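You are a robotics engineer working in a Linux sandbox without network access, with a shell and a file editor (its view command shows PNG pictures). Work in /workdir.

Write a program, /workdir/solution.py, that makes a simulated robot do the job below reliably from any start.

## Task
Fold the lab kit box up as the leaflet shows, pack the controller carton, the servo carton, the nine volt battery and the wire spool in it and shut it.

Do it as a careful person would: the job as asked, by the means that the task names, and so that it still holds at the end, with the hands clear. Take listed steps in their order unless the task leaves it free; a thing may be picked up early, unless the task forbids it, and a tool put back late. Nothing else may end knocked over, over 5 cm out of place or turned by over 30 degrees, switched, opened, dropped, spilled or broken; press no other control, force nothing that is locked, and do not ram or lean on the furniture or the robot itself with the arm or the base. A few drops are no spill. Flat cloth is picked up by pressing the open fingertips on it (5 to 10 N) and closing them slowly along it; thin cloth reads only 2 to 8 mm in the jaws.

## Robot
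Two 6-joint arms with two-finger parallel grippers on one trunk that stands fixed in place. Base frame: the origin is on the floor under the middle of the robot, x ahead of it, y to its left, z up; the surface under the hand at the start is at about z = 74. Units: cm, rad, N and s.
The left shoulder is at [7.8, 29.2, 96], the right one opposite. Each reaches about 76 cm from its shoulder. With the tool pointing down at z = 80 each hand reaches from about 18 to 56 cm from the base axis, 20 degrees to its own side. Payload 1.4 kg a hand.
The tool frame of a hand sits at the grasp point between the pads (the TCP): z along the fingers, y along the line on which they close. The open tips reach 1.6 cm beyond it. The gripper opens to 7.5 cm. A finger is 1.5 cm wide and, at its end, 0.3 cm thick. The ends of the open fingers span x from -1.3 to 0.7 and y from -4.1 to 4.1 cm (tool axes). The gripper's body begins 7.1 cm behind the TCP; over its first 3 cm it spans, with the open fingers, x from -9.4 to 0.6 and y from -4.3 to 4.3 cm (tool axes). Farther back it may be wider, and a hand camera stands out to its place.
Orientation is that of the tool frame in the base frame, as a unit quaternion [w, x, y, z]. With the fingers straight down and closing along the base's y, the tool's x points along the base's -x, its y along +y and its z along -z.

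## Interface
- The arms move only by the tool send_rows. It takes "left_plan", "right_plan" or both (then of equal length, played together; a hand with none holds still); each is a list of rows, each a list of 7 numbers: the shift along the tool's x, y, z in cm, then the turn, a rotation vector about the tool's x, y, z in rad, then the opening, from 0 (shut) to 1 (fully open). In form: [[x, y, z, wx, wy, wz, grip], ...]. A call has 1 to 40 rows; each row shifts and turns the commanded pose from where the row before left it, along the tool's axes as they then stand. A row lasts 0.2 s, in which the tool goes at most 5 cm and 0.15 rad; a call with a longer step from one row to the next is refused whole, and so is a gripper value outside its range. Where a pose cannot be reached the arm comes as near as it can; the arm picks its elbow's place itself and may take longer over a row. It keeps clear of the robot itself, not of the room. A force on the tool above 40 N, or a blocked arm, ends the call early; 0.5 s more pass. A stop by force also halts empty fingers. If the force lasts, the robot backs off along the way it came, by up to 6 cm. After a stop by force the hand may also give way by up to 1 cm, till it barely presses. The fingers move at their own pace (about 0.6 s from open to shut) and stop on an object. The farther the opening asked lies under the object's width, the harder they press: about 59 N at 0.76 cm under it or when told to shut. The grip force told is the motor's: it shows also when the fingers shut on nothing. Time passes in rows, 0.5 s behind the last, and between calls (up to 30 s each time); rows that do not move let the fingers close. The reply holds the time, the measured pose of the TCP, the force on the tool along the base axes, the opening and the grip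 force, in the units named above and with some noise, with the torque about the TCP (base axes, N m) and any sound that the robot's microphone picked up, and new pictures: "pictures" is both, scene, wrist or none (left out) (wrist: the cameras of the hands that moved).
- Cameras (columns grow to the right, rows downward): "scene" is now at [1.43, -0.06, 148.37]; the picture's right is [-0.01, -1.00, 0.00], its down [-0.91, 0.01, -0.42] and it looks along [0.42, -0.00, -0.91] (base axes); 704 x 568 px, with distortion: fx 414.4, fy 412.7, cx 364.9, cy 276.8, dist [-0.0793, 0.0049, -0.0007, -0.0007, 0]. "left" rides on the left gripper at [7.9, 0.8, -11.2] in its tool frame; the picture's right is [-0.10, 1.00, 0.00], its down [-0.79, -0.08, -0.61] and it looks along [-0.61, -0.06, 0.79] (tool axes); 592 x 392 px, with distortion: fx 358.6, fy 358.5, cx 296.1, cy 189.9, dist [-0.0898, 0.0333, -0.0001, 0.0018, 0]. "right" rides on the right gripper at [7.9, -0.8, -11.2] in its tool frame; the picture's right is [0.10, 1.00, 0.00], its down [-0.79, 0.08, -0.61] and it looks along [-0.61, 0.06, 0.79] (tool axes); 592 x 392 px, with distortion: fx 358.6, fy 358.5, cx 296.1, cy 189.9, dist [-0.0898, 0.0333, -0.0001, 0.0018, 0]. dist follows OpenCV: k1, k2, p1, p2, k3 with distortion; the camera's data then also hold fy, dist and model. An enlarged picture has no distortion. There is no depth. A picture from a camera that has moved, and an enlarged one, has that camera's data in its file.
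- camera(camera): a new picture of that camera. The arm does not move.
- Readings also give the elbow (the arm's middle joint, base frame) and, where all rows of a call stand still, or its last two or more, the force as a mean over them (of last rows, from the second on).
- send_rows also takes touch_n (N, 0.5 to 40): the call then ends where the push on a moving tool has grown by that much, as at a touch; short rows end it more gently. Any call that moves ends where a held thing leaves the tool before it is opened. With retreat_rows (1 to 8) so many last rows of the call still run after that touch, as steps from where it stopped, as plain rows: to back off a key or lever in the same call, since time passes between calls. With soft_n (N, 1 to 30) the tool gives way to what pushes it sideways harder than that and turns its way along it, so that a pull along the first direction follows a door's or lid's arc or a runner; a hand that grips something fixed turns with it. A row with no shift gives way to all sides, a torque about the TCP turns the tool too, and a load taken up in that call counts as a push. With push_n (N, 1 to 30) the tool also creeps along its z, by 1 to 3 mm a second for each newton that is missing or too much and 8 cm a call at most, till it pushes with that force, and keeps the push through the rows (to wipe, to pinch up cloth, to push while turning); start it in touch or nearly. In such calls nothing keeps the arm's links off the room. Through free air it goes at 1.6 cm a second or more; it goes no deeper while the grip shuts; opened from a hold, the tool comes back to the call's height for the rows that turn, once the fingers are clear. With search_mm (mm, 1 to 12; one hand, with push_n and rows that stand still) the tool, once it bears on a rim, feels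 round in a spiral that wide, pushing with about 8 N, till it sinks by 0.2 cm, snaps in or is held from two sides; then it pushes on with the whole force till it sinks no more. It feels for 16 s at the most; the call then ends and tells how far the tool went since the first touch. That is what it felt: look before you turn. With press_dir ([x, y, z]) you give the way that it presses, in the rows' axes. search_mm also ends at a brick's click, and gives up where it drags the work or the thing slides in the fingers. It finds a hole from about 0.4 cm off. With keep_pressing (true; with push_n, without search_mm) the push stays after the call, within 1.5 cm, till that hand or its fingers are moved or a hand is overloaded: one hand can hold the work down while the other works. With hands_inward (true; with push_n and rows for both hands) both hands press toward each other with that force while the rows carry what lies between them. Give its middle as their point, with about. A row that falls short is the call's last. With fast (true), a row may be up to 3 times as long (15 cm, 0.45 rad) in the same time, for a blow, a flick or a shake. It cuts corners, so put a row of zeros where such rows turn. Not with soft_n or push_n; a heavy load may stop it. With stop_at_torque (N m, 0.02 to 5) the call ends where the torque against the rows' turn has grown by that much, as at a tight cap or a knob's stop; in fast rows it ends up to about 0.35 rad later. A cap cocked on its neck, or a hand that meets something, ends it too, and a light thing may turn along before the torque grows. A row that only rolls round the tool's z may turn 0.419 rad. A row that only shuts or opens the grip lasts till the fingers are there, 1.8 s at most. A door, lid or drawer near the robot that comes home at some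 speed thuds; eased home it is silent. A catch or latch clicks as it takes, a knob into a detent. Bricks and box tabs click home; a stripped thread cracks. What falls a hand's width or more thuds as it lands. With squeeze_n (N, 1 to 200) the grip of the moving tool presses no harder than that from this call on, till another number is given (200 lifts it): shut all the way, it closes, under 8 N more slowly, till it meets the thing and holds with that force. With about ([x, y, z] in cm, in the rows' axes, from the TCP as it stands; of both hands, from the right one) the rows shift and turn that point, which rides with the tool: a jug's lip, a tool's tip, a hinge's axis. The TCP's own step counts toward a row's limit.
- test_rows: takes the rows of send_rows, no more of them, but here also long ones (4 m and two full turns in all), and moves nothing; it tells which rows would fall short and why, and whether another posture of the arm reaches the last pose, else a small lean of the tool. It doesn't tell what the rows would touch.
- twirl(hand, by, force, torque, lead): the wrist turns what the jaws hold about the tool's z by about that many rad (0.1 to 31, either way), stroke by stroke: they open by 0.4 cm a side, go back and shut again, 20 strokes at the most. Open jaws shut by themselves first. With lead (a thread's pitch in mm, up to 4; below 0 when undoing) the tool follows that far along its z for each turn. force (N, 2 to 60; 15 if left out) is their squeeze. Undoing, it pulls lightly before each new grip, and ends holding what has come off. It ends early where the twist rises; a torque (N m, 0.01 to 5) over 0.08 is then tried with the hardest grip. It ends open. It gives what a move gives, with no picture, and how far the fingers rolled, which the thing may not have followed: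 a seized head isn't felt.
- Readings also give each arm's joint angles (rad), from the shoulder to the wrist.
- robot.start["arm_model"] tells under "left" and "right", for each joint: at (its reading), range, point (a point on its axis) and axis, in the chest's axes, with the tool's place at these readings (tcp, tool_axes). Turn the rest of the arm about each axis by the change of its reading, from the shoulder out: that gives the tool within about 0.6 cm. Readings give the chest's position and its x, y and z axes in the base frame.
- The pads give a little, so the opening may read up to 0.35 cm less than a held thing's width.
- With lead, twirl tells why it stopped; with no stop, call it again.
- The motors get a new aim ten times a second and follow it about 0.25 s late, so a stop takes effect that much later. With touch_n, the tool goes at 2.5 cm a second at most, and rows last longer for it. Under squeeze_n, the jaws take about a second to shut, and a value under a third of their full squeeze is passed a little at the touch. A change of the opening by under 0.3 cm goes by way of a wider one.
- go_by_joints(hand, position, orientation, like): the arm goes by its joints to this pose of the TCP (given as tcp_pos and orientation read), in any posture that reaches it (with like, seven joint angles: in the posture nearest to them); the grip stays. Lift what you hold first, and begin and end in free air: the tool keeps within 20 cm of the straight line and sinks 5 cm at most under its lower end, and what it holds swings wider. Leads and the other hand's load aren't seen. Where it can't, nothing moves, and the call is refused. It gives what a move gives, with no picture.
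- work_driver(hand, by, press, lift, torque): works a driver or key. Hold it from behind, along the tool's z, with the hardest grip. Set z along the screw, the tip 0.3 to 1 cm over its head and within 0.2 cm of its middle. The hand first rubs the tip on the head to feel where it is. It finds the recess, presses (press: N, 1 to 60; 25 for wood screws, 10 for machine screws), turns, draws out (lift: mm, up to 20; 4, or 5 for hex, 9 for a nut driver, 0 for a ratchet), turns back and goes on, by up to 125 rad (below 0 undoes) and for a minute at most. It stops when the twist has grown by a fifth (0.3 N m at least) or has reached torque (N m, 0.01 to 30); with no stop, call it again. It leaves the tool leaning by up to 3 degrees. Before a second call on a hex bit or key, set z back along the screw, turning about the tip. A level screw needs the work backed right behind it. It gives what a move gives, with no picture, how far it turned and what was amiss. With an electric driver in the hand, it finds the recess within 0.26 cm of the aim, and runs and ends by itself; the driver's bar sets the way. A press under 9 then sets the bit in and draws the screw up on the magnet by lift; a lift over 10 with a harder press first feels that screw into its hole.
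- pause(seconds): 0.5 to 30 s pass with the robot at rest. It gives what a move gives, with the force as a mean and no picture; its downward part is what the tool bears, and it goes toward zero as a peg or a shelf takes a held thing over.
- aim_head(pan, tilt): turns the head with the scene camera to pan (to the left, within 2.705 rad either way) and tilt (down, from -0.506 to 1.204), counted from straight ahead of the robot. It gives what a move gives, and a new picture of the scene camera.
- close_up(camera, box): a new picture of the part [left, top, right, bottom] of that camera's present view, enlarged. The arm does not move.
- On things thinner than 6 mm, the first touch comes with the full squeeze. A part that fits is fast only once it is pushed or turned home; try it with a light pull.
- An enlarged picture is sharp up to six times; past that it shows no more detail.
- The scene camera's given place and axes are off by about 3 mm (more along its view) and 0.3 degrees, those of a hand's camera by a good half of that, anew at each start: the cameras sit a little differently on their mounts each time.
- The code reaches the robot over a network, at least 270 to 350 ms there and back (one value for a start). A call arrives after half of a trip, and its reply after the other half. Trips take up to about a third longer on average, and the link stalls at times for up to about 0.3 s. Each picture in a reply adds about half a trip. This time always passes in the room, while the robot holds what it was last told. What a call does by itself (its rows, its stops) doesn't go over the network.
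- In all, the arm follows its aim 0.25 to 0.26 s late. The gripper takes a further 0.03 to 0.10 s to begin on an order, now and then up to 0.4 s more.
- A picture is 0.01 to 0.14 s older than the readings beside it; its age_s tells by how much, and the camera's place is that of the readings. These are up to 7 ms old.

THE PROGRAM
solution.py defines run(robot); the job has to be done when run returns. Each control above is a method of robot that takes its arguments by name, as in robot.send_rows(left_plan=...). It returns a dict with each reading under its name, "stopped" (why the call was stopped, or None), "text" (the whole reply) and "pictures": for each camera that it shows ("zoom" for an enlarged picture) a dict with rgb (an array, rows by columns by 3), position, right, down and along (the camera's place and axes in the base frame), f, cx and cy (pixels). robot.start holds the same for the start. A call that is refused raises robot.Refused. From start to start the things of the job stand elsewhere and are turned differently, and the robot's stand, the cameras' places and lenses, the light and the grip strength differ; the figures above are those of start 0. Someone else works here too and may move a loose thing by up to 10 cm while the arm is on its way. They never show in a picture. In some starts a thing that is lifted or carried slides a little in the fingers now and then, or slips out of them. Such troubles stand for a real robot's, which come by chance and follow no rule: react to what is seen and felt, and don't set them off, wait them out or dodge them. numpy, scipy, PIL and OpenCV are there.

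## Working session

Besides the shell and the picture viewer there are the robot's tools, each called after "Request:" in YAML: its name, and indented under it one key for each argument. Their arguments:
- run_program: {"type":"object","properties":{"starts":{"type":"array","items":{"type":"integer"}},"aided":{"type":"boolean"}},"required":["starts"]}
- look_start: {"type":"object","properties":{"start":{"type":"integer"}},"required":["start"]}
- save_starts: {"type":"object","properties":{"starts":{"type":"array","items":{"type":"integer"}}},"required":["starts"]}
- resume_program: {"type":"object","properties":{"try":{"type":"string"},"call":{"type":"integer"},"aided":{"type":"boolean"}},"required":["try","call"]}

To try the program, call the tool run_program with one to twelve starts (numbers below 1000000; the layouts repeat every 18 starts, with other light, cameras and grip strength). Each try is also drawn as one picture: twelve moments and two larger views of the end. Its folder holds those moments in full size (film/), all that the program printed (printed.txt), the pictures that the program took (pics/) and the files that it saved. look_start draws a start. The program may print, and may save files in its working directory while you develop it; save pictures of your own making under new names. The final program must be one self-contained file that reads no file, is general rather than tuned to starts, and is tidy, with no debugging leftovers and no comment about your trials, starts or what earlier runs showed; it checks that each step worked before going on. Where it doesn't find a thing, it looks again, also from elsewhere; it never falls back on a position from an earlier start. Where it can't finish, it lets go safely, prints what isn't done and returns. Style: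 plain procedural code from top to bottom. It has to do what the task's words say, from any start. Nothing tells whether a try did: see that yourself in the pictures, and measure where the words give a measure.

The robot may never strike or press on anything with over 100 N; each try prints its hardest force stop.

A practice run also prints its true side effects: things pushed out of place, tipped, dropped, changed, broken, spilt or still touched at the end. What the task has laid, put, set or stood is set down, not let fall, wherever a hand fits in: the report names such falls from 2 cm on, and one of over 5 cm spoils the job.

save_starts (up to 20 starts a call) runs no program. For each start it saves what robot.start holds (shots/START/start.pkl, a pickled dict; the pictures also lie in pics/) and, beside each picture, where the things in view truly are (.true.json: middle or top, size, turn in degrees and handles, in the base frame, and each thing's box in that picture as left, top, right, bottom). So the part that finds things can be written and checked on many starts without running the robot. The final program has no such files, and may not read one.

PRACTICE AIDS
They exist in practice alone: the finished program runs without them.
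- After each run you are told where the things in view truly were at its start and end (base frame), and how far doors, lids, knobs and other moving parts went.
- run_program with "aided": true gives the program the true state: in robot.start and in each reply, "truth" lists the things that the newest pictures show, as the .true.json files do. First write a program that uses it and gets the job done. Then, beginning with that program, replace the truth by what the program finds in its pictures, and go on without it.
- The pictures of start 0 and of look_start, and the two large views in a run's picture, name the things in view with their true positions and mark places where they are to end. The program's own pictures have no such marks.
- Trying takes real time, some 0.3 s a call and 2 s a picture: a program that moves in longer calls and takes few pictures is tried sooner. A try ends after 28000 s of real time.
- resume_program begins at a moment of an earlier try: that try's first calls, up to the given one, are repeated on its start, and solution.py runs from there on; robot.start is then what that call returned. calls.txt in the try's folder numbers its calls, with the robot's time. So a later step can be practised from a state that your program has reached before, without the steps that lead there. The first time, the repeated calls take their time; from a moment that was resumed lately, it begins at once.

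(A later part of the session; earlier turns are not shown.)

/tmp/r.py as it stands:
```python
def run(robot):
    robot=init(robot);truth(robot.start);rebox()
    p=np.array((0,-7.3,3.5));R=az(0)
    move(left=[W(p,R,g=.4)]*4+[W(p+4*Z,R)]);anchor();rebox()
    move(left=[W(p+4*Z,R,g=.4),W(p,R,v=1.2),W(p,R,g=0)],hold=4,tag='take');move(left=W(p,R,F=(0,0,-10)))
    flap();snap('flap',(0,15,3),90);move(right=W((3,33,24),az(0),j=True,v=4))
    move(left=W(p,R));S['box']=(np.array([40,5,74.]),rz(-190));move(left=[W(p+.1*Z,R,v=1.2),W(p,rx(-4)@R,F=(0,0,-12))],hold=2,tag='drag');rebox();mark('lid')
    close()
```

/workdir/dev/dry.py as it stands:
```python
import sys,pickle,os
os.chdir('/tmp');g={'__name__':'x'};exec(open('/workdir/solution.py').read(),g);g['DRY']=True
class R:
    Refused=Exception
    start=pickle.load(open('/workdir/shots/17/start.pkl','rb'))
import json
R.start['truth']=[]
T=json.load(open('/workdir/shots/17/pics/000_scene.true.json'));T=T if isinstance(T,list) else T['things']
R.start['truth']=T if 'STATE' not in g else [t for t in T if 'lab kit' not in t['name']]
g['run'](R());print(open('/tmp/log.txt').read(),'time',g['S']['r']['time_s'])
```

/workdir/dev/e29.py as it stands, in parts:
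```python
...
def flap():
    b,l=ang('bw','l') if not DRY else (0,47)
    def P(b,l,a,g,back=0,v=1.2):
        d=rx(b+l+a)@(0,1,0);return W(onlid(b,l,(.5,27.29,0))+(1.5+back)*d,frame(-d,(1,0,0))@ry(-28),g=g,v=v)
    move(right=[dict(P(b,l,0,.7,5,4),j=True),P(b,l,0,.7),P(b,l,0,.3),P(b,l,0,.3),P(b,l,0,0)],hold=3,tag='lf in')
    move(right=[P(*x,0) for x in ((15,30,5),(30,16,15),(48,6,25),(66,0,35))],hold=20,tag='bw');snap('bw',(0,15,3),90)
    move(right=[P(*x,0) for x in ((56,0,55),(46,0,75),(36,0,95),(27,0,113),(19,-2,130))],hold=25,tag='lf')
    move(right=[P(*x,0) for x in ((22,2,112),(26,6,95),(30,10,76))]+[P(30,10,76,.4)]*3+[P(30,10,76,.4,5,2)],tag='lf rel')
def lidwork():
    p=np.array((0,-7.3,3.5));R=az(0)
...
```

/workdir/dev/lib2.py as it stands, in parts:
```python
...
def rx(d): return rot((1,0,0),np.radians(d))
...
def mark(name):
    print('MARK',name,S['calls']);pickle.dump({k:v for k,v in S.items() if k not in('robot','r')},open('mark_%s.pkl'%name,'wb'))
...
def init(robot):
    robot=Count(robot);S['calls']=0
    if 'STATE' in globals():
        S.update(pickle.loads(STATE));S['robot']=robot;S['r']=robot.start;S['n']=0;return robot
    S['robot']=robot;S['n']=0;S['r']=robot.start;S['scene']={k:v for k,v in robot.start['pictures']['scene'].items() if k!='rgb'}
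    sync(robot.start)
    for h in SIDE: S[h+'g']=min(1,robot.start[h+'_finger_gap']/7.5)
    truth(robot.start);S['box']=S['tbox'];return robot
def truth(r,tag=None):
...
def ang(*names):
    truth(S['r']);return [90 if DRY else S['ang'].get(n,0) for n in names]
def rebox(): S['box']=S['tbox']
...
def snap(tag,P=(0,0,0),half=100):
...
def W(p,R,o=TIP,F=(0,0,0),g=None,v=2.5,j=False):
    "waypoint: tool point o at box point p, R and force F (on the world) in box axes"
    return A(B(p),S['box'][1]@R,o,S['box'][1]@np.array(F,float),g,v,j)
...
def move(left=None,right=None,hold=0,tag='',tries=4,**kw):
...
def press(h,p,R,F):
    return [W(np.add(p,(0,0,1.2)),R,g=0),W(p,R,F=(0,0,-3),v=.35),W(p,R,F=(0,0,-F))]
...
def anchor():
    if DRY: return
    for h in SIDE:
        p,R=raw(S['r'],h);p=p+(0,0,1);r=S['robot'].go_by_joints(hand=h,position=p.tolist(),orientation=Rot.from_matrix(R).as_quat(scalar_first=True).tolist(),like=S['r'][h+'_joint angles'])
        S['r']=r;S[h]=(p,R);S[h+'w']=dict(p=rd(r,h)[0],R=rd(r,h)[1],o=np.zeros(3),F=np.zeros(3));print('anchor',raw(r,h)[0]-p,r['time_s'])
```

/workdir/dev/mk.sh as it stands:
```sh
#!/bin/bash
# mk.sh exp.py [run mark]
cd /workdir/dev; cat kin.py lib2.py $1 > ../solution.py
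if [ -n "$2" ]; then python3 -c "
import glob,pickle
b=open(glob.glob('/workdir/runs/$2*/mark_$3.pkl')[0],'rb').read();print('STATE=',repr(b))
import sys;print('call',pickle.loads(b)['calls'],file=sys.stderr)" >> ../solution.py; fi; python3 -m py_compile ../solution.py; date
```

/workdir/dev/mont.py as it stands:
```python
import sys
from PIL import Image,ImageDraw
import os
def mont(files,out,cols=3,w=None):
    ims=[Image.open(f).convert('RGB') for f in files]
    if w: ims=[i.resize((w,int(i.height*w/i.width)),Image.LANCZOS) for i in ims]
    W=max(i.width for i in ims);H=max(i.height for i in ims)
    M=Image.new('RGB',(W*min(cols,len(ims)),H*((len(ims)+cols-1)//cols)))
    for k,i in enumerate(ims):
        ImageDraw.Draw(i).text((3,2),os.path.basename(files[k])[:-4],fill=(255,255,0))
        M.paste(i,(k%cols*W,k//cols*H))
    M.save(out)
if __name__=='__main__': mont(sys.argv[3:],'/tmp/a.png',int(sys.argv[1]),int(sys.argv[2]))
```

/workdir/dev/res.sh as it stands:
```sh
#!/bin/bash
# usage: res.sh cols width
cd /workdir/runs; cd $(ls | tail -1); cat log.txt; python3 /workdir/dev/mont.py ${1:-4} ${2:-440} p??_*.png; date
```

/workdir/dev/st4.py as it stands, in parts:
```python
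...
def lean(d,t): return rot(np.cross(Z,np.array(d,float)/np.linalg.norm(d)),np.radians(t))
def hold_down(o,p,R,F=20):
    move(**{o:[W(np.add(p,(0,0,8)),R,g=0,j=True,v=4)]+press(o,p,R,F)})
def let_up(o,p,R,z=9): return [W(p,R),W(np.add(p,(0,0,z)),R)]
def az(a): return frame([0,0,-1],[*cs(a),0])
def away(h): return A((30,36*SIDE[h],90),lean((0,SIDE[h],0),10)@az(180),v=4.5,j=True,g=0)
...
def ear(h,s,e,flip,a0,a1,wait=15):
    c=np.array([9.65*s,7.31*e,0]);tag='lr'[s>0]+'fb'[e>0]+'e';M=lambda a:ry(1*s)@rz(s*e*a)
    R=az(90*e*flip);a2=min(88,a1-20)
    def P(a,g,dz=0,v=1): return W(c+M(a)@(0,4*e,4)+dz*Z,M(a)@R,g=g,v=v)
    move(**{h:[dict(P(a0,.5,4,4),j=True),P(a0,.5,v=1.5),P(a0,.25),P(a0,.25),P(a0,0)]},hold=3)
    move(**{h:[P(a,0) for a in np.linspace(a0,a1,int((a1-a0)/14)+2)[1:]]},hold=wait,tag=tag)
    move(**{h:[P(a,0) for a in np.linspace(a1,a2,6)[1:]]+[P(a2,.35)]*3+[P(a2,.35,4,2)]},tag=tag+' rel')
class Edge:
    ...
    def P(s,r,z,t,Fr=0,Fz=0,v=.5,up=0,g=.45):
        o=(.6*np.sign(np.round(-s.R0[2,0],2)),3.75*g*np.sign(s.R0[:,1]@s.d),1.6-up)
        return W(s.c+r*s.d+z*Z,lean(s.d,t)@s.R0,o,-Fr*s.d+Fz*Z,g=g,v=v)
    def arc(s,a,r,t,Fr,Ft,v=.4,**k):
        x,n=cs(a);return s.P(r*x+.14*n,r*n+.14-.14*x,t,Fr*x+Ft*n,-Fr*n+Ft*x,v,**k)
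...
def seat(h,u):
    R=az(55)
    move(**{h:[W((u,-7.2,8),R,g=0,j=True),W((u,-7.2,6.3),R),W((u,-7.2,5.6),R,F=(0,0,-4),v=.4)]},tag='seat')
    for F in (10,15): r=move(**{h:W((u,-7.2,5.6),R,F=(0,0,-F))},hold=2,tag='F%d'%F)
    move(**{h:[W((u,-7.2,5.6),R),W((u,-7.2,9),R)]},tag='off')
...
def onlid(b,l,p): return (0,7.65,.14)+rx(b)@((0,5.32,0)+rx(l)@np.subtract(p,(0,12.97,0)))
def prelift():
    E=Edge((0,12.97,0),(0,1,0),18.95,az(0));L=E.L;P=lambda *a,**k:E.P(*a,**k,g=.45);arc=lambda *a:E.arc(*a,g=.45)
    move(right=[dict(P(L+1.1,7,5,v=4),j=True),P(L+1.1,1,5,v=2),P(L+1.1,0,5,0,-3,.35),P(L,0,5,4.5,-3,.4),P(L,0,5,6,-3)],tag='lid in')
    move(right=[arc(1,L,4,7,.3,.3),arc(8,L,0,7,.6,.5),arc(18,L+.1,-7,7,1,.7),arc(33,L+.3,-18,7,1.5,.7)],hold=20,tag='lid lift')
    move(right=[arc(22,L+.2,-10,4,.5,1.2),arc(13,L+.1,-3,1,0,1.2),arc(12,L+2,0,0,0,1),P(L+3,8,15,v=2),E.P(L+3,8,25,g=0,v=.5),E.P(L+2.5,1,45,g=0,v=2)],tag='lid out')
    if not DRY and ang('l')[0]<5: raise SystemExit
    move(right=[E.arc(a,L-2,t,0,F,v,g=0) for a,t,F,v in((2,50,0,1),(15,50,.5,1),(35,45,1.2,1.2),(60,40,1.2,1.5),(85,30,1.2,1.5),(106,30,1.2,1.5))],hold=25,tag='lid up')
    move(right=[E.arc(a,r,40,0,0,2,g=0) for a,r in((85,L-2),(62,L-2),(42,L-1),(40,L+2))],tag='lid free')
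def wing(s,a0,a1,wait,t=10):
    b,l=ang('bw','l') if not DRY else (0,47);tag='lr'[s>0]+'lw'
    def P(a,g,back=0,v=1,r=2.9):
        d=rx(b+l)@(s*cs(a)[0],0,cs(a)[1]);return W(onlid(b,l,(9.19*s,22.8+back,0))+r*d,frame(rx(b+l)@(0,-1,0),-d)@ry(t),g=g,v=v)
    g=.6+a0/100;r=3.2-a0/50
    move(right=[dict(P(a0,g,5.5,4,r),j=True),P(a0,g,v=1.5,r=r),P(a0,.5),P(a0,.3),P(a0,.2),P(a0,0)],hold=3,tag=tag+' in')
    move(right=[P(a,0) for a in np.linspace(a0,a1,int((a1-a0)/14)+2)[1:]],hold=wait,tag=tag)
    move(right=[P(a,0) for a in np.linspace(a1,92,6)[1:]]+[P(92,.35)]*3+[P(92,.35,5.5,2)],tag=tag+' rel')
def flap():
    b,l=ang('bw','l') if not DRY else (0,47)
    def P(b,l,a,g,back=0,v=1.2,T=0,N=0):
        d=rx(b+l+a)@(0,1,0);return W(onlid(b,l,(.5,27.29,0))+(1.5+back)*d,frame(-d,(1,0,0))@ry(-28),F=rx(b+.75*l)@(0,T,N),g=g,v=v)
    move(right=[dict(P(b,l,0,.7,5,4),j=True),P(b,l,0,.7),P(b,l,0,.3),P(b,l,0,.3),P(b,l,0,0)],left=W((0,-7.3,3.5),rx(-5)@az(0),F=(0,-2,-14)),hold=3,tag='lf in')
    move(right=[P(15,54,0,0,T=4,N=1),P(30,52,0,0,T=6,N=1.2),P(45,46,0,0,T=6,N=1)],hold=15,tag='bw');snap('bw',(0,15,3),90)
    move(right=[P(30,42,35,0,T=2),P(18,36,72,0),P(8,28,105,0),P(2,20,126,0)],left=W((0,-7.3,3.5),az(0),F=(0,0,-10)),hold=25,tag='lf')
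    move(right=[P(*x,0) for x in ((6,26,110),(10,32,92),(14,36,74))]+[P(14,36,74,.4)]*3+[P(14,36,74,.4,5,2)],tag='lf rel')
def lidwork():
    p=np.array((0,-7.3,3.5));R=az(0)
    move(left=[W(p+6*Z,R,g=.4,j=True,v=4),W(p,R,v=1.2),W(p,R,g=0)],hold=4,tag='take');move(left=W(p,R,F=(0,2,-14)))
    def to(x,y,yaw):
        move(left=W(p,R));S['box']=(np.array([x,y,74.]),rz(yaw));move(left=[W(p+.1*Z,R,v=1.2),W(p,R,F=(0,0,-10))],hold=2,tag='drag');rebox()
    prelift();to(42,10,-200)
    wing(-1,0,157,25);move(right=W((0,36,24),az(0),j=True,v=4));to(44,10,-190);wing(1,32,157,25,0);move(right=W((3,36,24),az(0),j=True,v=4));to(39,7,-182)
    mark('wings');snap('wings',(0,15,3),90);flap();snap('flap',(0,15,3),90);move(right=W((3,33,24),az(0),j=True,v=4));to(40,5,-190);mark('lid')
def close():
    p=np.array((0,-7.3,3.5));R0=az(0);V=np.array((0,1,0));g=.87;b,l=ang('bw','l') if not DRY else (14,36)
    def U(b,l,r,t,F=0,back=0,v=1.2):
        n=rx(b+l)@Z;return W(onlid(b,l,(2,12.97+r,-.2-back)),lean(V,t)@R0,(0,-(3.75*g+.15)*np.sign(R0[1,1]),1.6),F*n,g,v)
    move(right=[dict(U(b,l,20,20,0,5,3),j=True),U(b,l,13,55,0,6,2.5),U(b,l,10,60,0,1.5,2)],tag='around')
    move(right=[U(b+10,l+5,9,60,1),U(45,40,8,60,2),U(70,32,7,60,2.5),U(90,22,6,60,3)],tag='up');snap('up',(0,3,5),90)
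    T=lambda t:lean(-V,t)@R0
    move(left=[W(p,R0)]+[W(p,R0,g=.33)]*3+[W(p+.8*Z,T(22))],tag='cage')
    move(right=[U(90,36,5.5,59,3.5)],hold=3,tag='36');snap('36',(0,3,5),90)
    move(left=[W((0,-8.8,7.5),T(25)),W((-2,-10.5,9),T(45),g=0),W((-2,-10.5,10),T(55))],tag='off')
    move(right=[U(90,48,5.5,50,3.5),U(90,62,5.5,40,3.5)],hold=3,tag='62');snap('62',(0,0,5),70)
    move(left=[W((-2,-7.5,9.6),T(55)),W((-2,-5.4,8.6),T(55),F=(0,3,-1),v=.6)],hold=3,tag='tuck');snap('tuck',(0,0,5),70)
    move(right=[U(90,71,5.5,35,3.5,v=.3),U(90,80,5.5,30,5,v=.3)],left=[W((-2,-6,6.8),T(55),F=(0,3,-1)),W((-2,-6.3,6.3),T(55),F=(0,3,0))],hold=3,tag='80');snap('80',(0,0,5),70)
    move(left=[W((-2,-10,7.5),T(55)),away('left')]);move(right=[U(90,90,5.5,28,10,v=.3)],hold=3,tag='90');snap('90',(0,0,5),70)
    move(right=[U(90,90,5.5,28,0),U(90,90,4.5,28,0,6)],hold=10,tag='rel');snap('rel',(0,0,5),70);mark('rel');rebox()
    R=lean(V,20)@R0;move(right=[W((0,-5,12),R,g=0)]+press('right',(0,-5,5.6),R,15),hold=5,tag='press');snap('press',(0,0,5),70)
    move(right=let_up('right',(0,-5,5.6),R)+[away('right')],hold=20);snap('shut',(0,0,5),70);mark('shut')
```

```bash
cd /workdir; dev/res.sh 4 400
```

```text
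anchor [-0.32  0.19 -0.68] 622.9
anchor [-0.06  0.02 -0.12] 623.9
take l (-0.0,-7.2,3.6) e(-0.0,0.1,0.1) F(1,-1,2) g0.9 | (39.2,6.8,74.2) 178  
lf in l (0.0,-7.2,3.4) e(0.0,0.1,-0.1) F(4,-3,14) g0.9 r (0.5,23.7,11.6) e(-0.0,-0.0,-0.1) F(-0,0,2) g0.2 | (39.2,6.8,74.1) 178  fw 90.5
bw r (0.3,11.2,20.0) e(-0.2,0.0,0.3) F(2,5,-7) g0.2 | (39.2,6.8,74.2) 178  l 45.6
  [1 bw] t=641  
lf l (-0.1,-7.3,3.4) e(-0.1,-0.0,-0.1) F(-2,1,8) g0.9 r (0.3,25.0,7.0) e(-0.2,0.0,0.5) F(4,3,1) g0.2 | (39.2,6.8,74.1) 178  lf 124.5 l 23.4
lf rel r (0.5,18.2,17.8) e(-0.0,-0.1,0.0) F(4,6,-2) g3.0 | (39.2,6.8,74.2) 178  lf 72.8 l 43.9
  [2 flap] t=656  
drag l (-0.0,-7.3,3.4) e(-0.0,0.0,-0.1) F(5,-4,11) g0.9 | (40.2,5.0,74.1) 171  bw 7.3
MARK lid 194
around r (1.7,20.5,7.8) e(-0.3,-0.1,0.3) F(-1,1,2) g6.5 |  
up r (2.0,6.6,11.9) e(-0.0,1.0,0.8) F(3,13,7) g6.5 | (40.6,6.9,74.1) 170  wt 93.1 iw 87.4 l 81.3 bw 29.4
  [3 up] t=671  
cage l (-0.1,-9.3,3.9) e(-0.1,-2.0,-0.4) F(-5,-3,0) g2.5 | (40.6,7.9,74.1) 170  wt 89.8 iw 89.4 l 80.1 bw 31.2
36 r (1.9,4.9,12.0) e(-0.1,0.3,2.0) F(3,11,9) g6.5 | (40.9,8.4,74.1) 170  
  [4 36] t=677  
off l (-2.0,-12.9,7.5) e(-0.0,-2.4,-2.5) F(9,0,-2) g1.1 | (43.4,10.3,76.3) 169 4 l 83.3 bw 26.3 rlw 85.4
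   >> 62 stopped in row 4 (left hand): the held thing left the tool; the commanded pose is now the measured one
62 l (-1.9,-10.5,9.9) e(0.1,-0.0,-0.1) F(-1,-1,-2) g0.0 r (2.4,3.6,6.9) e(0.4,0.7,-1.3) F(-0,1,-2) g6.5 | (45.2,17.1,74.1) 163  l 54.4 bw 12.6
  [5 62] t=683  
tuck l (-1.8,-4.6,8.7) e(0.2,0.8,0.1) F(-4,-1,0) g0.0 |  
  [6 tuck] t=687  
80 l (-1.9,-5.4,6.7) e(0.1,0.9,0.4) F(4,1,1) g0.0 r (2.8,3.9,4.0) e(0.8,1.7,-2.6) F(3,3,0) g6.5 | (45.2,17.7,74.2) 165  l 51.7
  [7 80] t=690  
90 r (3.2,4.9,2.4) e(1.2,2.8,-3.3) F(2,2,6) g6.5 | (45.2,17.9,74.1) 165  l 48.1 bw 10.8
  [8 90] t=696  
rel r (2.1,3.5,11.2) e(0.1,0.4,-0.5) F(1,-1,-2) g6.5 | (45.8,18.6,74.1) 169  l 53.2 bw 13.3
  [9 rel] t=702  
MARK rel 213
UNREACH right press 0 7 [0.74 1.32 0.24 1.26 1.33 0.96] -0.28106051107919905
UNREACH right press 1 1 [0.81 1.37 0.24 1.24 1.39 1.03] -1.050504500191427
UNREACH right press 2 1 [0.81 1.43 0.24 1.18 1.39 1.03] -0.9906210832894415
UNREACH right press 3 1 [0.81 1.44 0.24 1.17 1.39 1.03] -0.9794662189421677
STRAIN right press 3 (-8.7,-10.4,-6.4)
   >> press stopped in row 26 (right hand): the arm was blocked (hand on something outside); the commanded pose is now the measured one
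UNREACH right press 0 1 [0.81 1.42 0.24 1.18 1.38 1.04] -0.370925738850016
STRAIN right press 0 (-8.8,-11.4,-8.9)
   >> press stopped in row 10 (right hand): the arm was blocked (hand on something outside); the commanded pose is now the measured one
UNREACH right press 0 1 [0.8  1.4  0.24 1.29 1.43 1.03] -0.32186878954673137
STRAIN right press 0 (-8.0,-9.9,-8.2)
   >> press stopped in row 13 (right hand): the arm was blocked (hand on something outside); the commanded pose is now the measured one
UNREACH right press 0 1 [0.81 1.41 0.24 1.24 1.41 1.03] -0.3296817544252877
STRAIN right press 0 (-8.1,-10.1,-8.3)
   >> press stopped in row 13 (right hand): the arm was blocked (hand on something outside); the commanded pose is now the measured one
UNREACH right press 0 1 [0.81 1.41 0.24 1.23 1.4  1.03] -0.29914232390555506
STRAIN right press 0 (-8.7,-10.9,-8.8)
press l (18.8,-14.1,16.0) e(0.0,-0.0,0.0) F(4,1,-1) g0.0 r (5.0,4.6,5.5) e(5.0,9.6,-0.1) F(1,3,24) g0.0 | (48.2,29.0,74.9) 167 6 l 84.5 lf 83.4 rbe 90.1 bw 5.6
  [10 press] t=723  
UNREACH right  0 1 [0.81 1.45 0.24 1.18 1.39 1.03] -0.9794662189421677
STRAIN right  0 (-10.0,-12.2,-8.4)
UNREACH right  1 1 [0.81 1.4  0.24 1.2  1.39 1.03] -1.009634081405962
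UNREACH right  2 1 [0.74 1.23 0.35 1.29 1.39 0.95] -0.14423018834505807
  [11 shut] t=734 (48.1,29.7,74.1) 166  bw 9.4 l 45.4 lf 72.8
MARK shut 222
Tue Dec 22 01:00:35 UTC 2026
```

View /tmp/a.png

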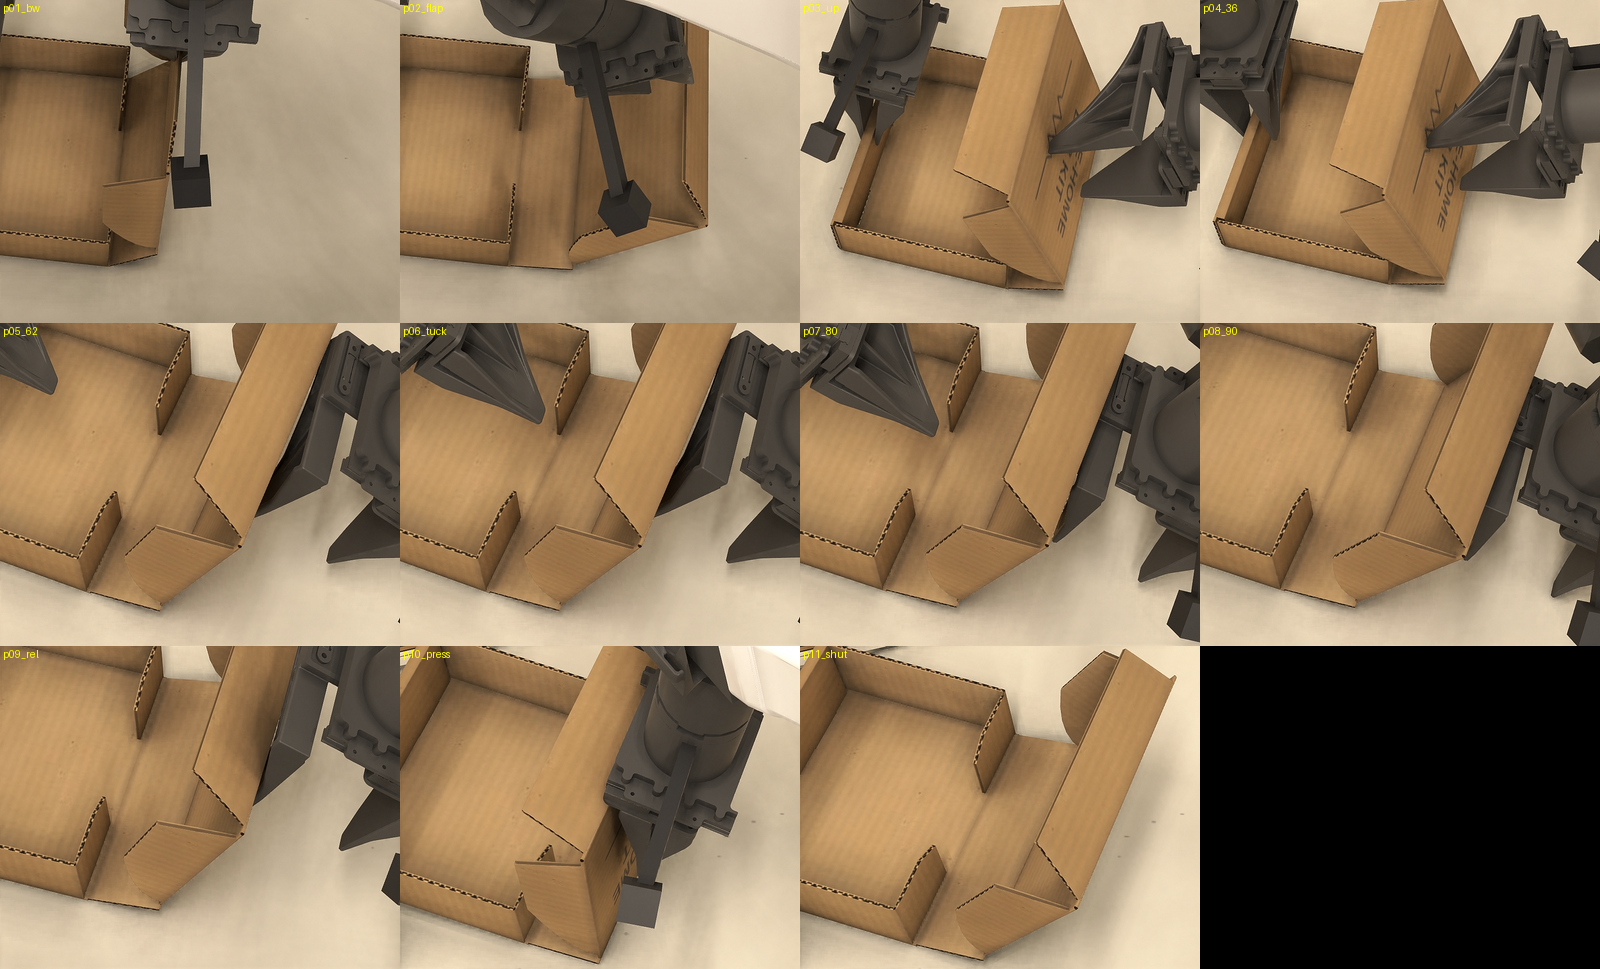

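```bash
cd /workdir/dev; python3 - <<'E'
s=open('st4.py').read()
a=s.index('def close():')
s=s[:a]+'''def close():
    p=np.array((0,-7.3,3.5));R0=az(0);V=np.array((0,1,0));b,l=ang('bw','l') if not DRY else (8,44)
    def U(b,l,r,t,N=0,T=0,back=0,v=1.2,g=0):
        return W(onlid(b,l,(2,12.97+r,-.2-back)),lean(V,t)@R0,(0,-(3.75*g+.15)*np.sign(R0[1,1]),1.6),rx(b+l)@(0,T,N),g,v)
    T=lambda t:lean(-V,t)@R0;top=(-2,-7.15,5.6)
    move(left=[W(p,R0)]+[W(p,R0,g=.4)]*3+[W(p+5*Z,R0),W((-2,-7.3,8),T(45),g=0)]+press('left',top,T(45),12)+[W(top,T(45),F=(0,4.5,-20))],tag='hold')
    move(right=[dict(U(b,l,20,20,back=5,v=3),j=True),U(b,l,11,55,back=7,v=2.5),U(b,l,6,58,back=3.5,v=2),U(b,l+8,3.3,58,back=.3)],tag='around');snap('around',(0,5,5),90)
    move(right=[U(25,56,3.6,58,3,1.2,v=.7),U(45,54,4.2,58,3,1.2,v=.7)],tag='45');snap('45',(0,3,5),90)
    if ang('bw')[0]<25: return
    move(right=[U(65,50,4.7,58,3,1.2,v=.7),U(88,44,5.3,56,3,1.2,v=.7)],tag='88');snap('88',(0,3,5),90)
    if ang('bw')[0]<55: return
    move(right=[U(88,44,5.3,56,3,1,g=g) for g in np.arange(.1,.81,.1)]+[U(90,50,5.5,49,3,2,v=.4,g=.87)],hold=10,tag='open');snap('open',(0,3,5),90)
    move(left=[W(top,T(45)),W((-2,-10.5,8),T(55)),W((-2,-11,10),T(55))],tag='off')
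    g=.87;move(right=[U(90,62,5.5,40,3.5,v=.4,g=g)],hold=3,tag='62');snap('62',(0,0,5),70)
    if ang('bw')[0]<55: return
    move(left=[W((-2,-7.5,9.6),T(55)),W((-2,-5.4,8.6),T(55),F=(0,3,-1),v=.6)],hold=3,tag='tuck');snap('tuck',(0,0,5),70)
    move(right=[U(90,71,5.5,35,3.5,v=.3,g=g),U(90,80,5.5,30,5,v=.3,g=g)],left=[W((-2,-6,6.8),T(55),F=(0,3,-1)),W((-2,-6.3,6.3),T(55),F=(0,3,0))],hold=3,tag='80');snap('80',(0,0,5),70)
    move(left=[W((-2,-10,7.5),T(55)),away('left')]);move(right=[U(90,90,5.5,28,10,v=.3,g=g)],hold=3,tag='90');snap('90',(0,0,5),70)
    move(right=[U(90,90,5.5,28,g=g),U(90,90,4.5,28,back=6,g=g)],hold=10,tag='rel');snap('rel',(0,0,5),70);mark('rel');rebox()
    if ang('l')[0]<72: return
    R=lean(V,25)@R0;move(right=[W((0,-3,12),R,g=0)]+press('right',(0,-3,5.6),R,15),hold=5,tag='press');snap('press',(0,0,5),70)
    move(right=let_up('right',(0,-3,5.6),R)+[away('right')],hold=20);snap('shut',(0,0,5),70);mark('shut')
'''
open('st4.py','w').write(s)
E
cat st4.py /tmp/r.py > e26.py; ./mk.sh e26.py 053 wings; python3 dry.py | awk '!s[$1 $2 $3 $4]++' | head
```

```text
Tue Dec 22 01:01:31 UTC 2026
MARK lid 179
MARK rel 179
MARK shut 179
 time 93.00000000000003call 179
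```

Request:
resume_program:
  try: "053_start17"
  call: 179
  aided: true

```text
start 17: the program ran to its end; ended at 683 s after 22 calls; force stops 0; side effects: kit box lid is still touched; kit box roll is still touched; picture: runs/055_start17/film.png
truly, at the start (base frame, cm): lab kit box middle [42.3, 5.2, 74.1], turned -85.0 degrees; controller carton middle [34.1, 37.4, 75.0], turned 147.0 degrees; lab kit box inside top [42.5, 5.3, 74.3], turned -85.0 degrees; servo carton middle [45.9, 29.2, 75.0], turned 92.0 degrees; nine volt battery middle [34.3, -15.4, 74.8], turned 24.0 degrees; wire spool middle [43.7, -24.8, 75.0], turned -83.0 degrees; lab kit box right front ear middle [33.2, -7.9, 74.1], turned to -0.0 degrees (shut 90.0, open 0.0); lab kit box right side middle [43.4, -7.0, 74.1], turned to 0.0 degrees (shut 90.0, open 0.0); lab kit box front wall middle [32.0, 4.3, 74.1], turned to -0.0 degrees (shut 90.0, open 0.0); lab kit box wall top middle [29.0, 4.0, 74.1], turned to -0.0 degrees (shut 90.0, open 0.0); lab kit box inner wall middle [26.1, 3.8, 74.1], turned to -0.0 degrees (shut 90.0, open 0.0); lab kit box right back ear middle [53.6, -6.1, 74.1], turned to 0.0 degrees (shut 90.0, open 0.0); lab kit box left front ear middle [31.0, 16.6, 74.1], turned to -0.0 degrees (shut 90.0, open 0.0); lab kit box back wall middle [52.6, 6.2, 74.1], turned to -0.0 degrees (shut 90.0, open 0.0); lab kit box left side middle [41.2, 17.5, 74.1], turned to 0.0 degrees (shut 90.0, open 0.0); lab kit box right lid wing middle [63.7, -4.1, 74.1], turned to 0.0 degrees (shut 90.0, open 0.0)
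truly, at the end (base frame, cm): lab kit box middle [41.4, 11.0, 74.2], turned 164.0 degrees; controller carton middle [34.1, 37.4, 75.0], turned 147.0 degrees; lab kit box inside top [41.4, 10.9, 74.3], turned 164.0 degrees; servo carton middle [45.9, 29.2, 75.0], turned 92.0 degrees; nine volt battery middle [28.0, -43.2, 74.8], turned 0.0 degrees; wire spool middle [38.3, -43.1, 75.0], turned -179.0 degrees; lab kit box lid middle [38.4, 0.8, 83.3], turned to 80.1 degrees (shut 90.0, open 0.0); lab kit box inner wall middle [43.3, 17.7, 76.8], turned to 85.2 degrees (shut 90.0, open 0.0); lab kit box wall top middle [43.4, 18.0, 79.4], turned to 94.3 degrees (shut 90.0, open 0.0); lab kit box front wall middle [43.5, 18.4, 76.8], turned to 90.3 degrees (shut 90.0, open 0.0); lab kit box lid flap middle [39.6, 4.6, 90.3], turned to 72.4 degrees (shut 90.0, open 0.0); lab kit box left side middle [50.7, 8.4, 76.8], turned to 89.9 degrees (shut 90.0, open 0.0); lab kit box right lid wing middle [30.0, 5.3, 83.1], turned to 85.9 degrees (shut 90.0, open 0.0); lab kit box back wall middle [38.6, 1.4, 75.3], turned to 24.5 degrees (shut 90.0, open 0.0); lab kit box right back ear middle [32.9, 5.9, 76.8], turned to 90.4 degrees (shut 90.0, open 0.0); lab kit box left lid wing middle [47.8, 0.2, 83.1], turned to 90.1 degrees (shut 90.0, open 0.0)
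truly, parts that move: lab kit box right front ear turns from 90 (shut) to 0 (open) degrees: -0 at the start, -0 to 90.1 on the way, 89.8 at the end; lab kit box right side turns from 90 (shut) to 0 (open) degrees: 0 at the start, 0 to 90 on the way, 90 at the end; lab kit box front wall turns from 90 (shut) to 0 (open) degrees: -0 at the start, -0 to 90.5 on the way, 90.3 at the end; lab kit box wall top turns from 90 (shut) to 0 (open) degrees: -0 at the start, -0 to 94.3 on the way, 94.3 at the end; lab kit box inner wall turns from 90 (shut) to 0 (open) degrees: -0 at the start, -0 to 94 on the way, 85.2 at the end; lab kit box right back ear turns from 90 (shut) to 0 (open) degrees: 0 at the start, 0 to 91 on the way, 90.4 at the end; lab kit box left front ear turns from 90 (shut) to 0 (open) degrees: -0 at the start, -0 to -0 on the way, -0 at the end; lab kit box back wall turns from 90 (shut) to 0 (open) degrees: -0 at the start, -1 to 30.8 on the way, 24.5 at the end
```

```bash
cd /workdir; dev/res.sh 4 400
```

```text
anchor [-0.32  0.19 -0.68] 622.9
anchor [-0.13  0.01 -0.11] 624.0
take l (-0.0,-7.2,3.6) e(-0.0,0.1,0.1) F(0,-1,3) g0.9 | (39.2,6.9,74.2) 178  
lf in l (-0.0,-7.3,3.4) e(-0.0,0.0,-0.1) F(1,-2,14) g0.9 r (0.4,23.8,11.5) e(-0.1,-0.0,-0.1) F(-1,0,2) g0.2 | (39.2,6.9,74.1) 178  fw 90.5
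bw r (0.2,11.1,20.1) e(-0.3,0.0,0.4) F(2,5,-7) g0.2 | (39.2,6.8,74.2) 178  l 44.8
  [1 bw] t=641  
lf l (-0.1,-7.3,3.5) e(-0.1,-0.0,-0.0) F(-2,2,8) g0.9 r (0.3,25.0,7.0) e(-0.2,0.0,0.5) F(3,2,1) g0.2 |  wt 86.5 lf 124.5 iw 94.0 l 23.3
lf rel r (0.5,18.3,17.8) e(0.0,-0.1,0.0) F(2,5,-1) g3.0 |  lf 72.7 l 43.5
  [2 flap] t=656  
drag l (-0.1,-7.3,3.4) e(-0.1,0.0,-0.1) F(5,-5,12) g0.9 | (40.2,5.0,74.1) 171  bw 6.3
MARK lid 194
hold l (-1.9,-7.1,5.1) e(0.1,0.0,-0.5) F(2,-3,22) g0.0 | (40.1,5.0,74.1) 171  
around r (2.1,15.2,3.6) e(0.1,0.0,0.3) F(2,2,2) g0.0 |  l 50.1
  [3 around] t=674  
45 r (2.1,10.5,8.7) e(0.1,-0.4,0.6) F(3,-0,-1) g0.0 |  l 75.1 bw 30.8
  [4 45] t=678  
88 r (2.7,4.3,9.4) e(0.7,-0.1,-0.1) F(3,3,2) g0.0 | (41.4,11.0,74.2) 164  l 80.0 iw 85.2 wt 94.3 bw 24.5
  [5 88] t=682  
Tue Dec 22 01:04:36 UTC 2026
```

View /tmp/a.png

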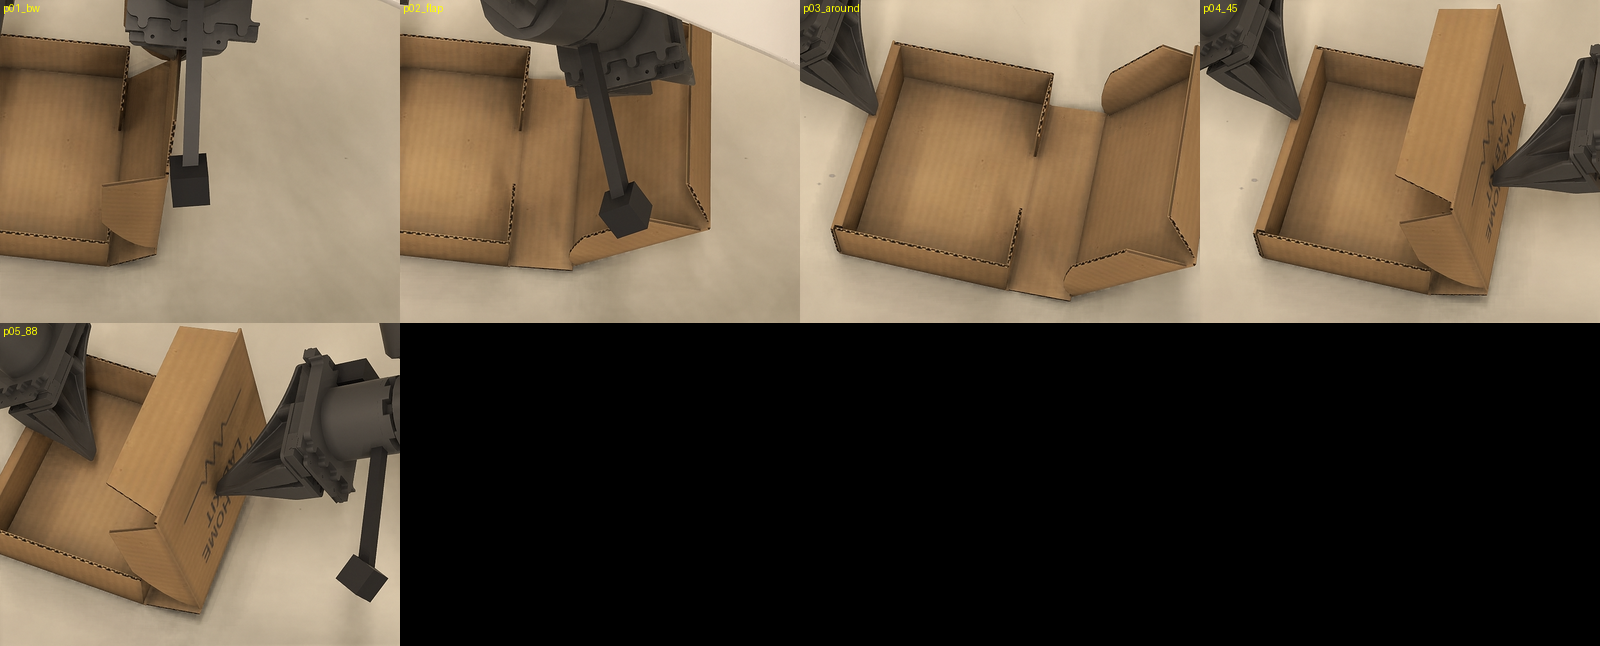

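```bash
cd /workdir/dev; python3 - <<'E'
s=open('st4.py').read()
a=s.index('def prelift():');b=s.index('def wing(')
s=s[:a]+'''def prelift():
    E=Edge((0,12.97,0),(0,1,0),18.95,az(0));L=E.L;P=lambda *a,**k:E.P(*a,**k,g=.45);arc=lambda *a:E.arc(*a,g=.45)
    move(right=[dict(P(L+1.1,7,5,v=4),j=True),P(L+1.1,1,5,v=2),P(L+1.1,0,5,0,-3,.35),P(L,0,5,4.5,-3,.4),P(L,0,5,6,-3)],tag='lid in')
    move(right=[arc(1,L,4,7,.3,.3),arc(8,L,0,7,.6,.5),arc(18,L+.1,-7,7,1,.7),arc(33,L+.3,-18,7,1.5,.7)],hold=20,tag='lid lift')
    move(right=[arc(22,L+.2,-10,4,.5,1.2),arc(13,L+.1,-3,1,0,1.2),arc(12,L+2,0,0,0,1),P(L+5,6,15,v=2),P(L+4,1,50,v=2)],tag='lid out')
    if not DRY and ang('l')[0]<3: raise SystemExit
    def Q(b,l,g,t=None,T=0,N=0,r=29.2,v=1.2):
        t=90-b-l if t is None else t
        return W(onlid(b,l,(0,r,-.14)),lean(E.d,t)@E.R0,(0,3.75*g*np.sign(E.R0[1,1]),1.6),rx(b+.75*l)@(0,T,N),g,v)
    move(right=[P(L-.5,.6,50,v=.8),Q(4,5,.45,52,N=.3),Q(9,14,.45,54,N=.7),Q(14,22,.45,N=1)]+[Q(14,22,g,N=1) for g in (.35,.25,.15,.05,0)],left=W((0,-7.3,3.5),rx(-5)@az(0),F=(0,-2,-14)),hold=3,tag='lid pinch')
    move(right=[Q(20,20,0,T=5,N=1.2),Q(34,17,0,T=7,N=1),Q(50,15,0,T=7,N=.9),Q(66,14,0,T=6,N=.9)],hold=22,tag='lid up');snap('up',(0,15,3),90)
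    move(right=[Q(52,13,0,T=2,N=.4),Q(39,12,0)]+[Q(38,11,.3)]*3+[Q(38,11,.3,r=34,v=2)],left=W((0,-7.3,3.5),az(0),F=(0,0,-10)),tag='lid free');snap('free',(0,15,3),90)
'''+s[b:]
s=s.replace("if not DRY else (0,47)","if not DRY else (38,11)")
a=s.index("    move(right=[dict(P(b,l,0,.7,5,4)");b=s.index('def lidwork():')
s=s[:a]+'''    move(right=[dict(P(b,l,0,.7,5,4),j=True),P(b,l,0,.7),P(b,l,0,.3),P(b,l,0,.3),P(b,l,0,0)],hold=3,tag='lf in')
    move(right=[P(b,l,25,0),P(36,10,55,0),P(28,8,85,0),P(21,6,107,0),P(17,5,124,0)],hold=25,tag='lf')
    move(right=[P(*x,0) for x in ((26,8,108),(38,10,90),(52,12,74))],hold=15,tag='lf up')
    move(right=[P(36,10,74,0)]+[P(34,10,74,.4)]*3+[P(34,10,74,.4,5,2)],tag='lf rel')
'''+s[b:]
s=s.replace("prelift();to(42,10,-200)","prelift();mark('pre');to(42,10,-200)")
open('st4.py','w').write(s)
E
cat st4.py - > e26.py <<'E'
def run(robot):
    robot=init(robot);truth(robot.start);rebox()
    anchor();seat('left',0)
    HL=lean((.3,-1,0),43)@az(-20);hl=np.array((1.5,-7.4,5.6));hold_down('left',hl,HL,13)
    ear('right',-1,1,1,80,158);ear('right',1,1,-1,80,158);move(left=let_up('left',hl,HL,4),right=W((0,25,14),az(0),j=True,v=4));rebox();mark('ears2')
    lidwork();snap('lid',(0,10,3),90)
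E
./mk.sh e26.py 040 front; python3 dry.py | awk '!s[$1 $2 $3 $4]++' | head -20
```

```text
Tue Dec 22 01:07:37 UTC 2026
NEAR rbe 6.1 (5)
NEAR rbe rel 6.4 (0)
MARK ears2 140
MARK pre 140
MARK wings 140
UNREACH right lf up 2 3 [0.87 0.79 1.2  1.52 2.46 0.86] 0.017573602349672424
NEAR lf up 3.1 (2)
NEAR lf rel 5.6 (0)
MARK lid 140
 time 178.1call 140
```

```bash
cd /workdir/dev; python3 - <<'E'
s=open('st4.py').read()
s=s.replace("""    move(right=[P(*x,0) for x in ((26,8,108),(38,10,90),(52,12,74))],hold=15,tag='lf up')
    move(right=[P(36,10,74,0)]+[P(34,10,74,.4)]*3+[P(34,10,74,.4,5,2)],tag='lf rel')
""","""    move(right=[P(*x,0) for x in ((22,7,106),(27,8,88),(31,9,73))]+[P(31,9,73,.4)]*3+[P(31,9,73,.4,5,2)],tag='lf rel')
""")
open('st4.py','w').write(s)
E
tail -n 6 e26.py > /tmp/r.py; cat st4.py /tmp/r.py > e26.py; ./mk.sh e26.py 040 front; python3 dry.py | awk '!s[$1 $2 $3 $4]++' | head -20
```

```text
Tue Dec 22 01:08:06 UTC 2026
NEAR rbe 6.1 (5)
NEAR rbe rel 6.4 (0)
MARK ears2 140
MARK pre 140
MARK wings 140
MARK lid 140
 time 171.6call 140
```

Request:
resume_program:
  try: "040_start17"
  call: 140
  aided: true

```text
start 17: the program ran to its end; ended at 656 s after 50 calls; force stops 0; side effects: kit box front is still touched; kit box inner is still touched; picture: runs/056_start17/film.png
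truly, at the start (base frame, cm): lab kit box middle [42.3, 5.2, 74.1], turned -85.0 degrees; controller carton middle [34.1, 37.4, 75.0], turned 147.0 degrees; lab kit box inside top [42.5, 5.3, 74.3], turned -85.0 degrees; servo carton middle [45.9, 29.2, 75.0], turned 92.0 degrees; nine volt battery middle [34.3, -15.4, 74.8], turned 24.0 degrees; wire spool middle [43.7, -24.8, 75.0], turned -83.0 degrees; lab kit box right front ear middle [33.2, -7.9, 74.1], turned to -0.0 degrees (shut 90.0, open 0.0); lab kit box right side middle [43.4, -7.0, 74.1], turned to 0.0 degrees (shut 90.0, open 0.0); lab kit box front wall middle [32.0, 4.3, 74.1], turned to -0.0 degrees (shut 90.0, open 0.0); lab kit box wall top middle [29.0, 4.0, 74.1], turned to -0.0 degrees (shut 90.0, open 0.0); lab kit box inner wall middle [26.1, 3.8, 74.1], turned to -0.0 degrees (shut 90.0, open 0.0); lab kit box right back ear middle [53.6, -6.1, 74.1], turned to 0.0 degrees (shut 90.0, open 0.0); lab kit box left front ear middle [31.0, 16.6, 74.1], turned to -0.0 degrees (shut 90.0, open 0.0); lab kit box back wall middle [52.6, 6.2, 74.1], turned to -0.0 degrees (shut 90.0, open 0.0); lab kit box left side middle [41.2, 17.5, 74.1], turned to 0.0 degrees (shut 90.0, open 0.0); lab kit box right lid wing middle [63.7, -4.1, 74.1], turned to 0.0 degrees (shut 90.0, open 0.0)
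truly, at the end (base frame, cm): lab kit box middle [40.2, 5.0, 74.1], turned 170.0 degrees; controller carton middle [34.1, 37.4, 75.0], turned 147.0 degrees; lab kit box inside top [40.1, 4.9, 74.3], turned 170.0 degrees; servo carton middle [45.9, 29.2, 75.0], turned 92.0 degrees; nine volt battery middle [28.0, -43.2, 74.8], turned 0.0 degrees; wire spool middle [38.3, -43.1, 75.0], turned -179.0 degrees; lab kit box wall top middle [41.4, 12.3, 79.5], turned to 89.5 degrees (shut 90.0, open 0.0); lab kit box inner wall middle [41.3, 11.9, 76.8], turned to 91.1 degrees (shut 90.0, open 0.0); lab kit box front wall middle [41.4, 12.6, 76.8], turned to 89.6 degrees (shut 90.0, open 0.0); lab kit box left front ear middle [48.0, 11.1, 76.8], turned to 89.6 degrees (shut 90.0, open 0.0); lab kit box left side middle [49.7, 3.4, 76.8], turned to 90.2 degrees (shut 90.0, open 0.0); lab kit box right side middle [30.7, 6.6, 76.8], turned to 90.5 degrees (shut 90.0, open 0.0); lab kit box lid flap middle [36.2, -18.5, 86.3], turned to 71.7 degrees (shut 90.0, open 0.0); lab kit box right back ear middle [32.4, -1.0, 76.8], turned to 91.1 degrees (shut 90.0, open 0.0); lab kit box left back ear middle [45.6, -3.4, 76.8], turned to 88.3 degrees (shut 90.0, open 0.0); lab kit box back wall middle [38.5, -4.9, 75.3], turned to 25.0 degrees (shut 90.0, open 0.0)
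truly, parts that move: lab kit box right front ear turns from 90 (shut) to 0 (open) degrees: -0 at the start, -0 to 90 on the way, 90 at the end; lab kit box right side turns from 90 (shut) to 0 (open) degrees: 0 at the start, 0 to 90.6 on the way, 90.5 at the end; lab kit box front wall turns from 90 (shut) to 0 (open) degrees: -0 at the start, -0 to 90.5 on the way, 89.6 at the end; lab kit box wall top turns from 90 (shut) to 0 (open) degrees: -0 at the start, -0 to 91 on the way, 89.5 at the end; lab kit box inner wall turns from 90 (shut) to 0 (open) degrees: -0 at the start, -0 to 102.2 on the way, 91.1 at the end; lab kit box right back ear turns from 90 (shut) to 0 (open) degrees: 0 at the start, 0 to 157.3 on the way, 91.1 at the end; lab kit box left front ear turns from 90 (shut) to 0 (open) degrees: -0 at the start, -0 to 89.6 on the way, 89.6 at the end; lab kit box back wall turns from 90 (shut) to 0 (open) degrees: -0 at the start, -1.1 to 26.9 on the way, 25 at the end
```

```bash
cd /workdir; dev/res.sh 3 450 | tail -n +12
```

```text
MARK ears2 154
take l (-0.1,-7.3,3.5) e(-0.1,0.0,-0.0) F(-1,1,2) g0.9 | (36.6,3.7,74.2) -178  
lid in r (0.1,31.4,-0.1) e(0.1,-0.5,-0.1) F(1,7,5) g3.5 |  iw 91.9
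lid lift r (-0.1,28.7,10.4) e(-0.1,-0.5,-0.1) F(3,7,2) g3.5 | (36.6,3.7,74.1) -178  lf 4.5 l 22.7
lid out r (-0.0,36.0,1.1) e(-0.0,0.0,0.1) F(3,-4,1) g3.4 | (36.6,3.8,74.2) -178  lf 1.2 l 5.8
lid pinch l (-0.1,-7.4,3.4) e(-0.1,-0.1,-0.1) F(3,-3,14) g0.9 r (0.1,26.0,10.9) e(0.1,-0.1,0.1) F(2,-2,0) g0.2 | (36.6,3.7,74.1) -178  wt 90.5 lf -0.3 iw 90.0 fw 90.5 l 21.7
lid up r (0.1,12.8,21.2) e(0.1,-0.0,0.2) F(4,1,-6) g0.2 | (36.6,3.5,74.2) -178 1 l 15.0
  [1 up] t=547  
lid free l (-0.2,-7.2,3.4) e(-0.2,0.1,-0.1) F(-3,1,10) g0.9 r (0.1,25.8,19.1) e(0.1,0.1,-0.1) F(1,-1,-2) g2.2 | (36.6,3.4,74.2) -178 1 l 7.7 lbe 88.3 bw 26.6
  [2 free] t=552  
MARK pre 164
drag l (-0.0,-7.2,3.3) e(-0.0,0.1,-0.2) F(-0,1,12) g0.9 | (41.8,9.7,74.2) 160  
llw in r (-12.1,20.5,8.1) e(0.0,-0.0,0.1) F(-1,-0,1) g0.2 |  
llw r (-6.3,20.3,8.7) e(0.2,0.4,-0.3) F(-0,1,4) g0.2 | (41.8,9.7,74.1) 160  wt 89.3 iw 91.2 llw 153.5 l 10.7 lf -19.5 bw 22.8
llw rel r (-9.0,23.4,13.5) e(0.1,-0.1,-0.0) F(-2,-2,-1) g2.6 | (41.8,9.8,74.2) 160  llw 90.2 lf -8.1 l 7.8
drag l (0.1,-7.3,3.3) e(0.1,0.0,-0.2) F(3,-1,12) g0.9 | (43.7,9.7,74.1) 169  bw 24.6
rlw in r (11.8,20.0,8.8) e(0.1,0.1,-0.1) F(-1,-0,1) g0.6 | (43.7,9.7,74.2) 170  rlw 22.2 l 5.5
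rlw r (6.6,20.2,8.3) e(0.1,0.0,-0.2) F(7,4,2) g0.3 | (43.8,9.8,74.2) 169  rlw 146.6 l 3.8 lf -18.3
rlw rel r (9.1,23.9,13.2) e(0.0,-0.0,0.2) F(2,-2,-2) g2.6 | (43.8,9.7,74.2) 169  rlw 86.1 lf -0.7
drag l (-0.4,-7.4,3.3) e(-0.4,-0.1,-0.2) F(-6,1,13) g0.9 | (39.3,7.0,74.1) 178  bw 26.8
MARK wings 180
  [3 wings] t=628  
lf in r (0.5,25.8,10.8) e(0.0,-0.1,-0.1) F(-0,2,2) g0.2 |  l 5.5
lf r (0.4,24.5,8.1) e(-0.1,-0.2,0.2) F(2,3,2) g0.2 |  lf 123.1 l 7.6 bw 14.2
lf rel r (0.6,20.7,18.2) e(0.1,0.1,0.1) F(3,4,-1) g3.0 |  lf 71.7
  [4 flap] t=648  
drag l (-0.2,-7.4,3.3) e(-0.2,-0.1,-0.2) F(3,-1,12) g0.9 | (40.2,5.0,74.1) 170  bw 25.0
MARK lid 189
  [5 lid] t=656  
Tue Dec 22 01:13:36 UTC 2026
```

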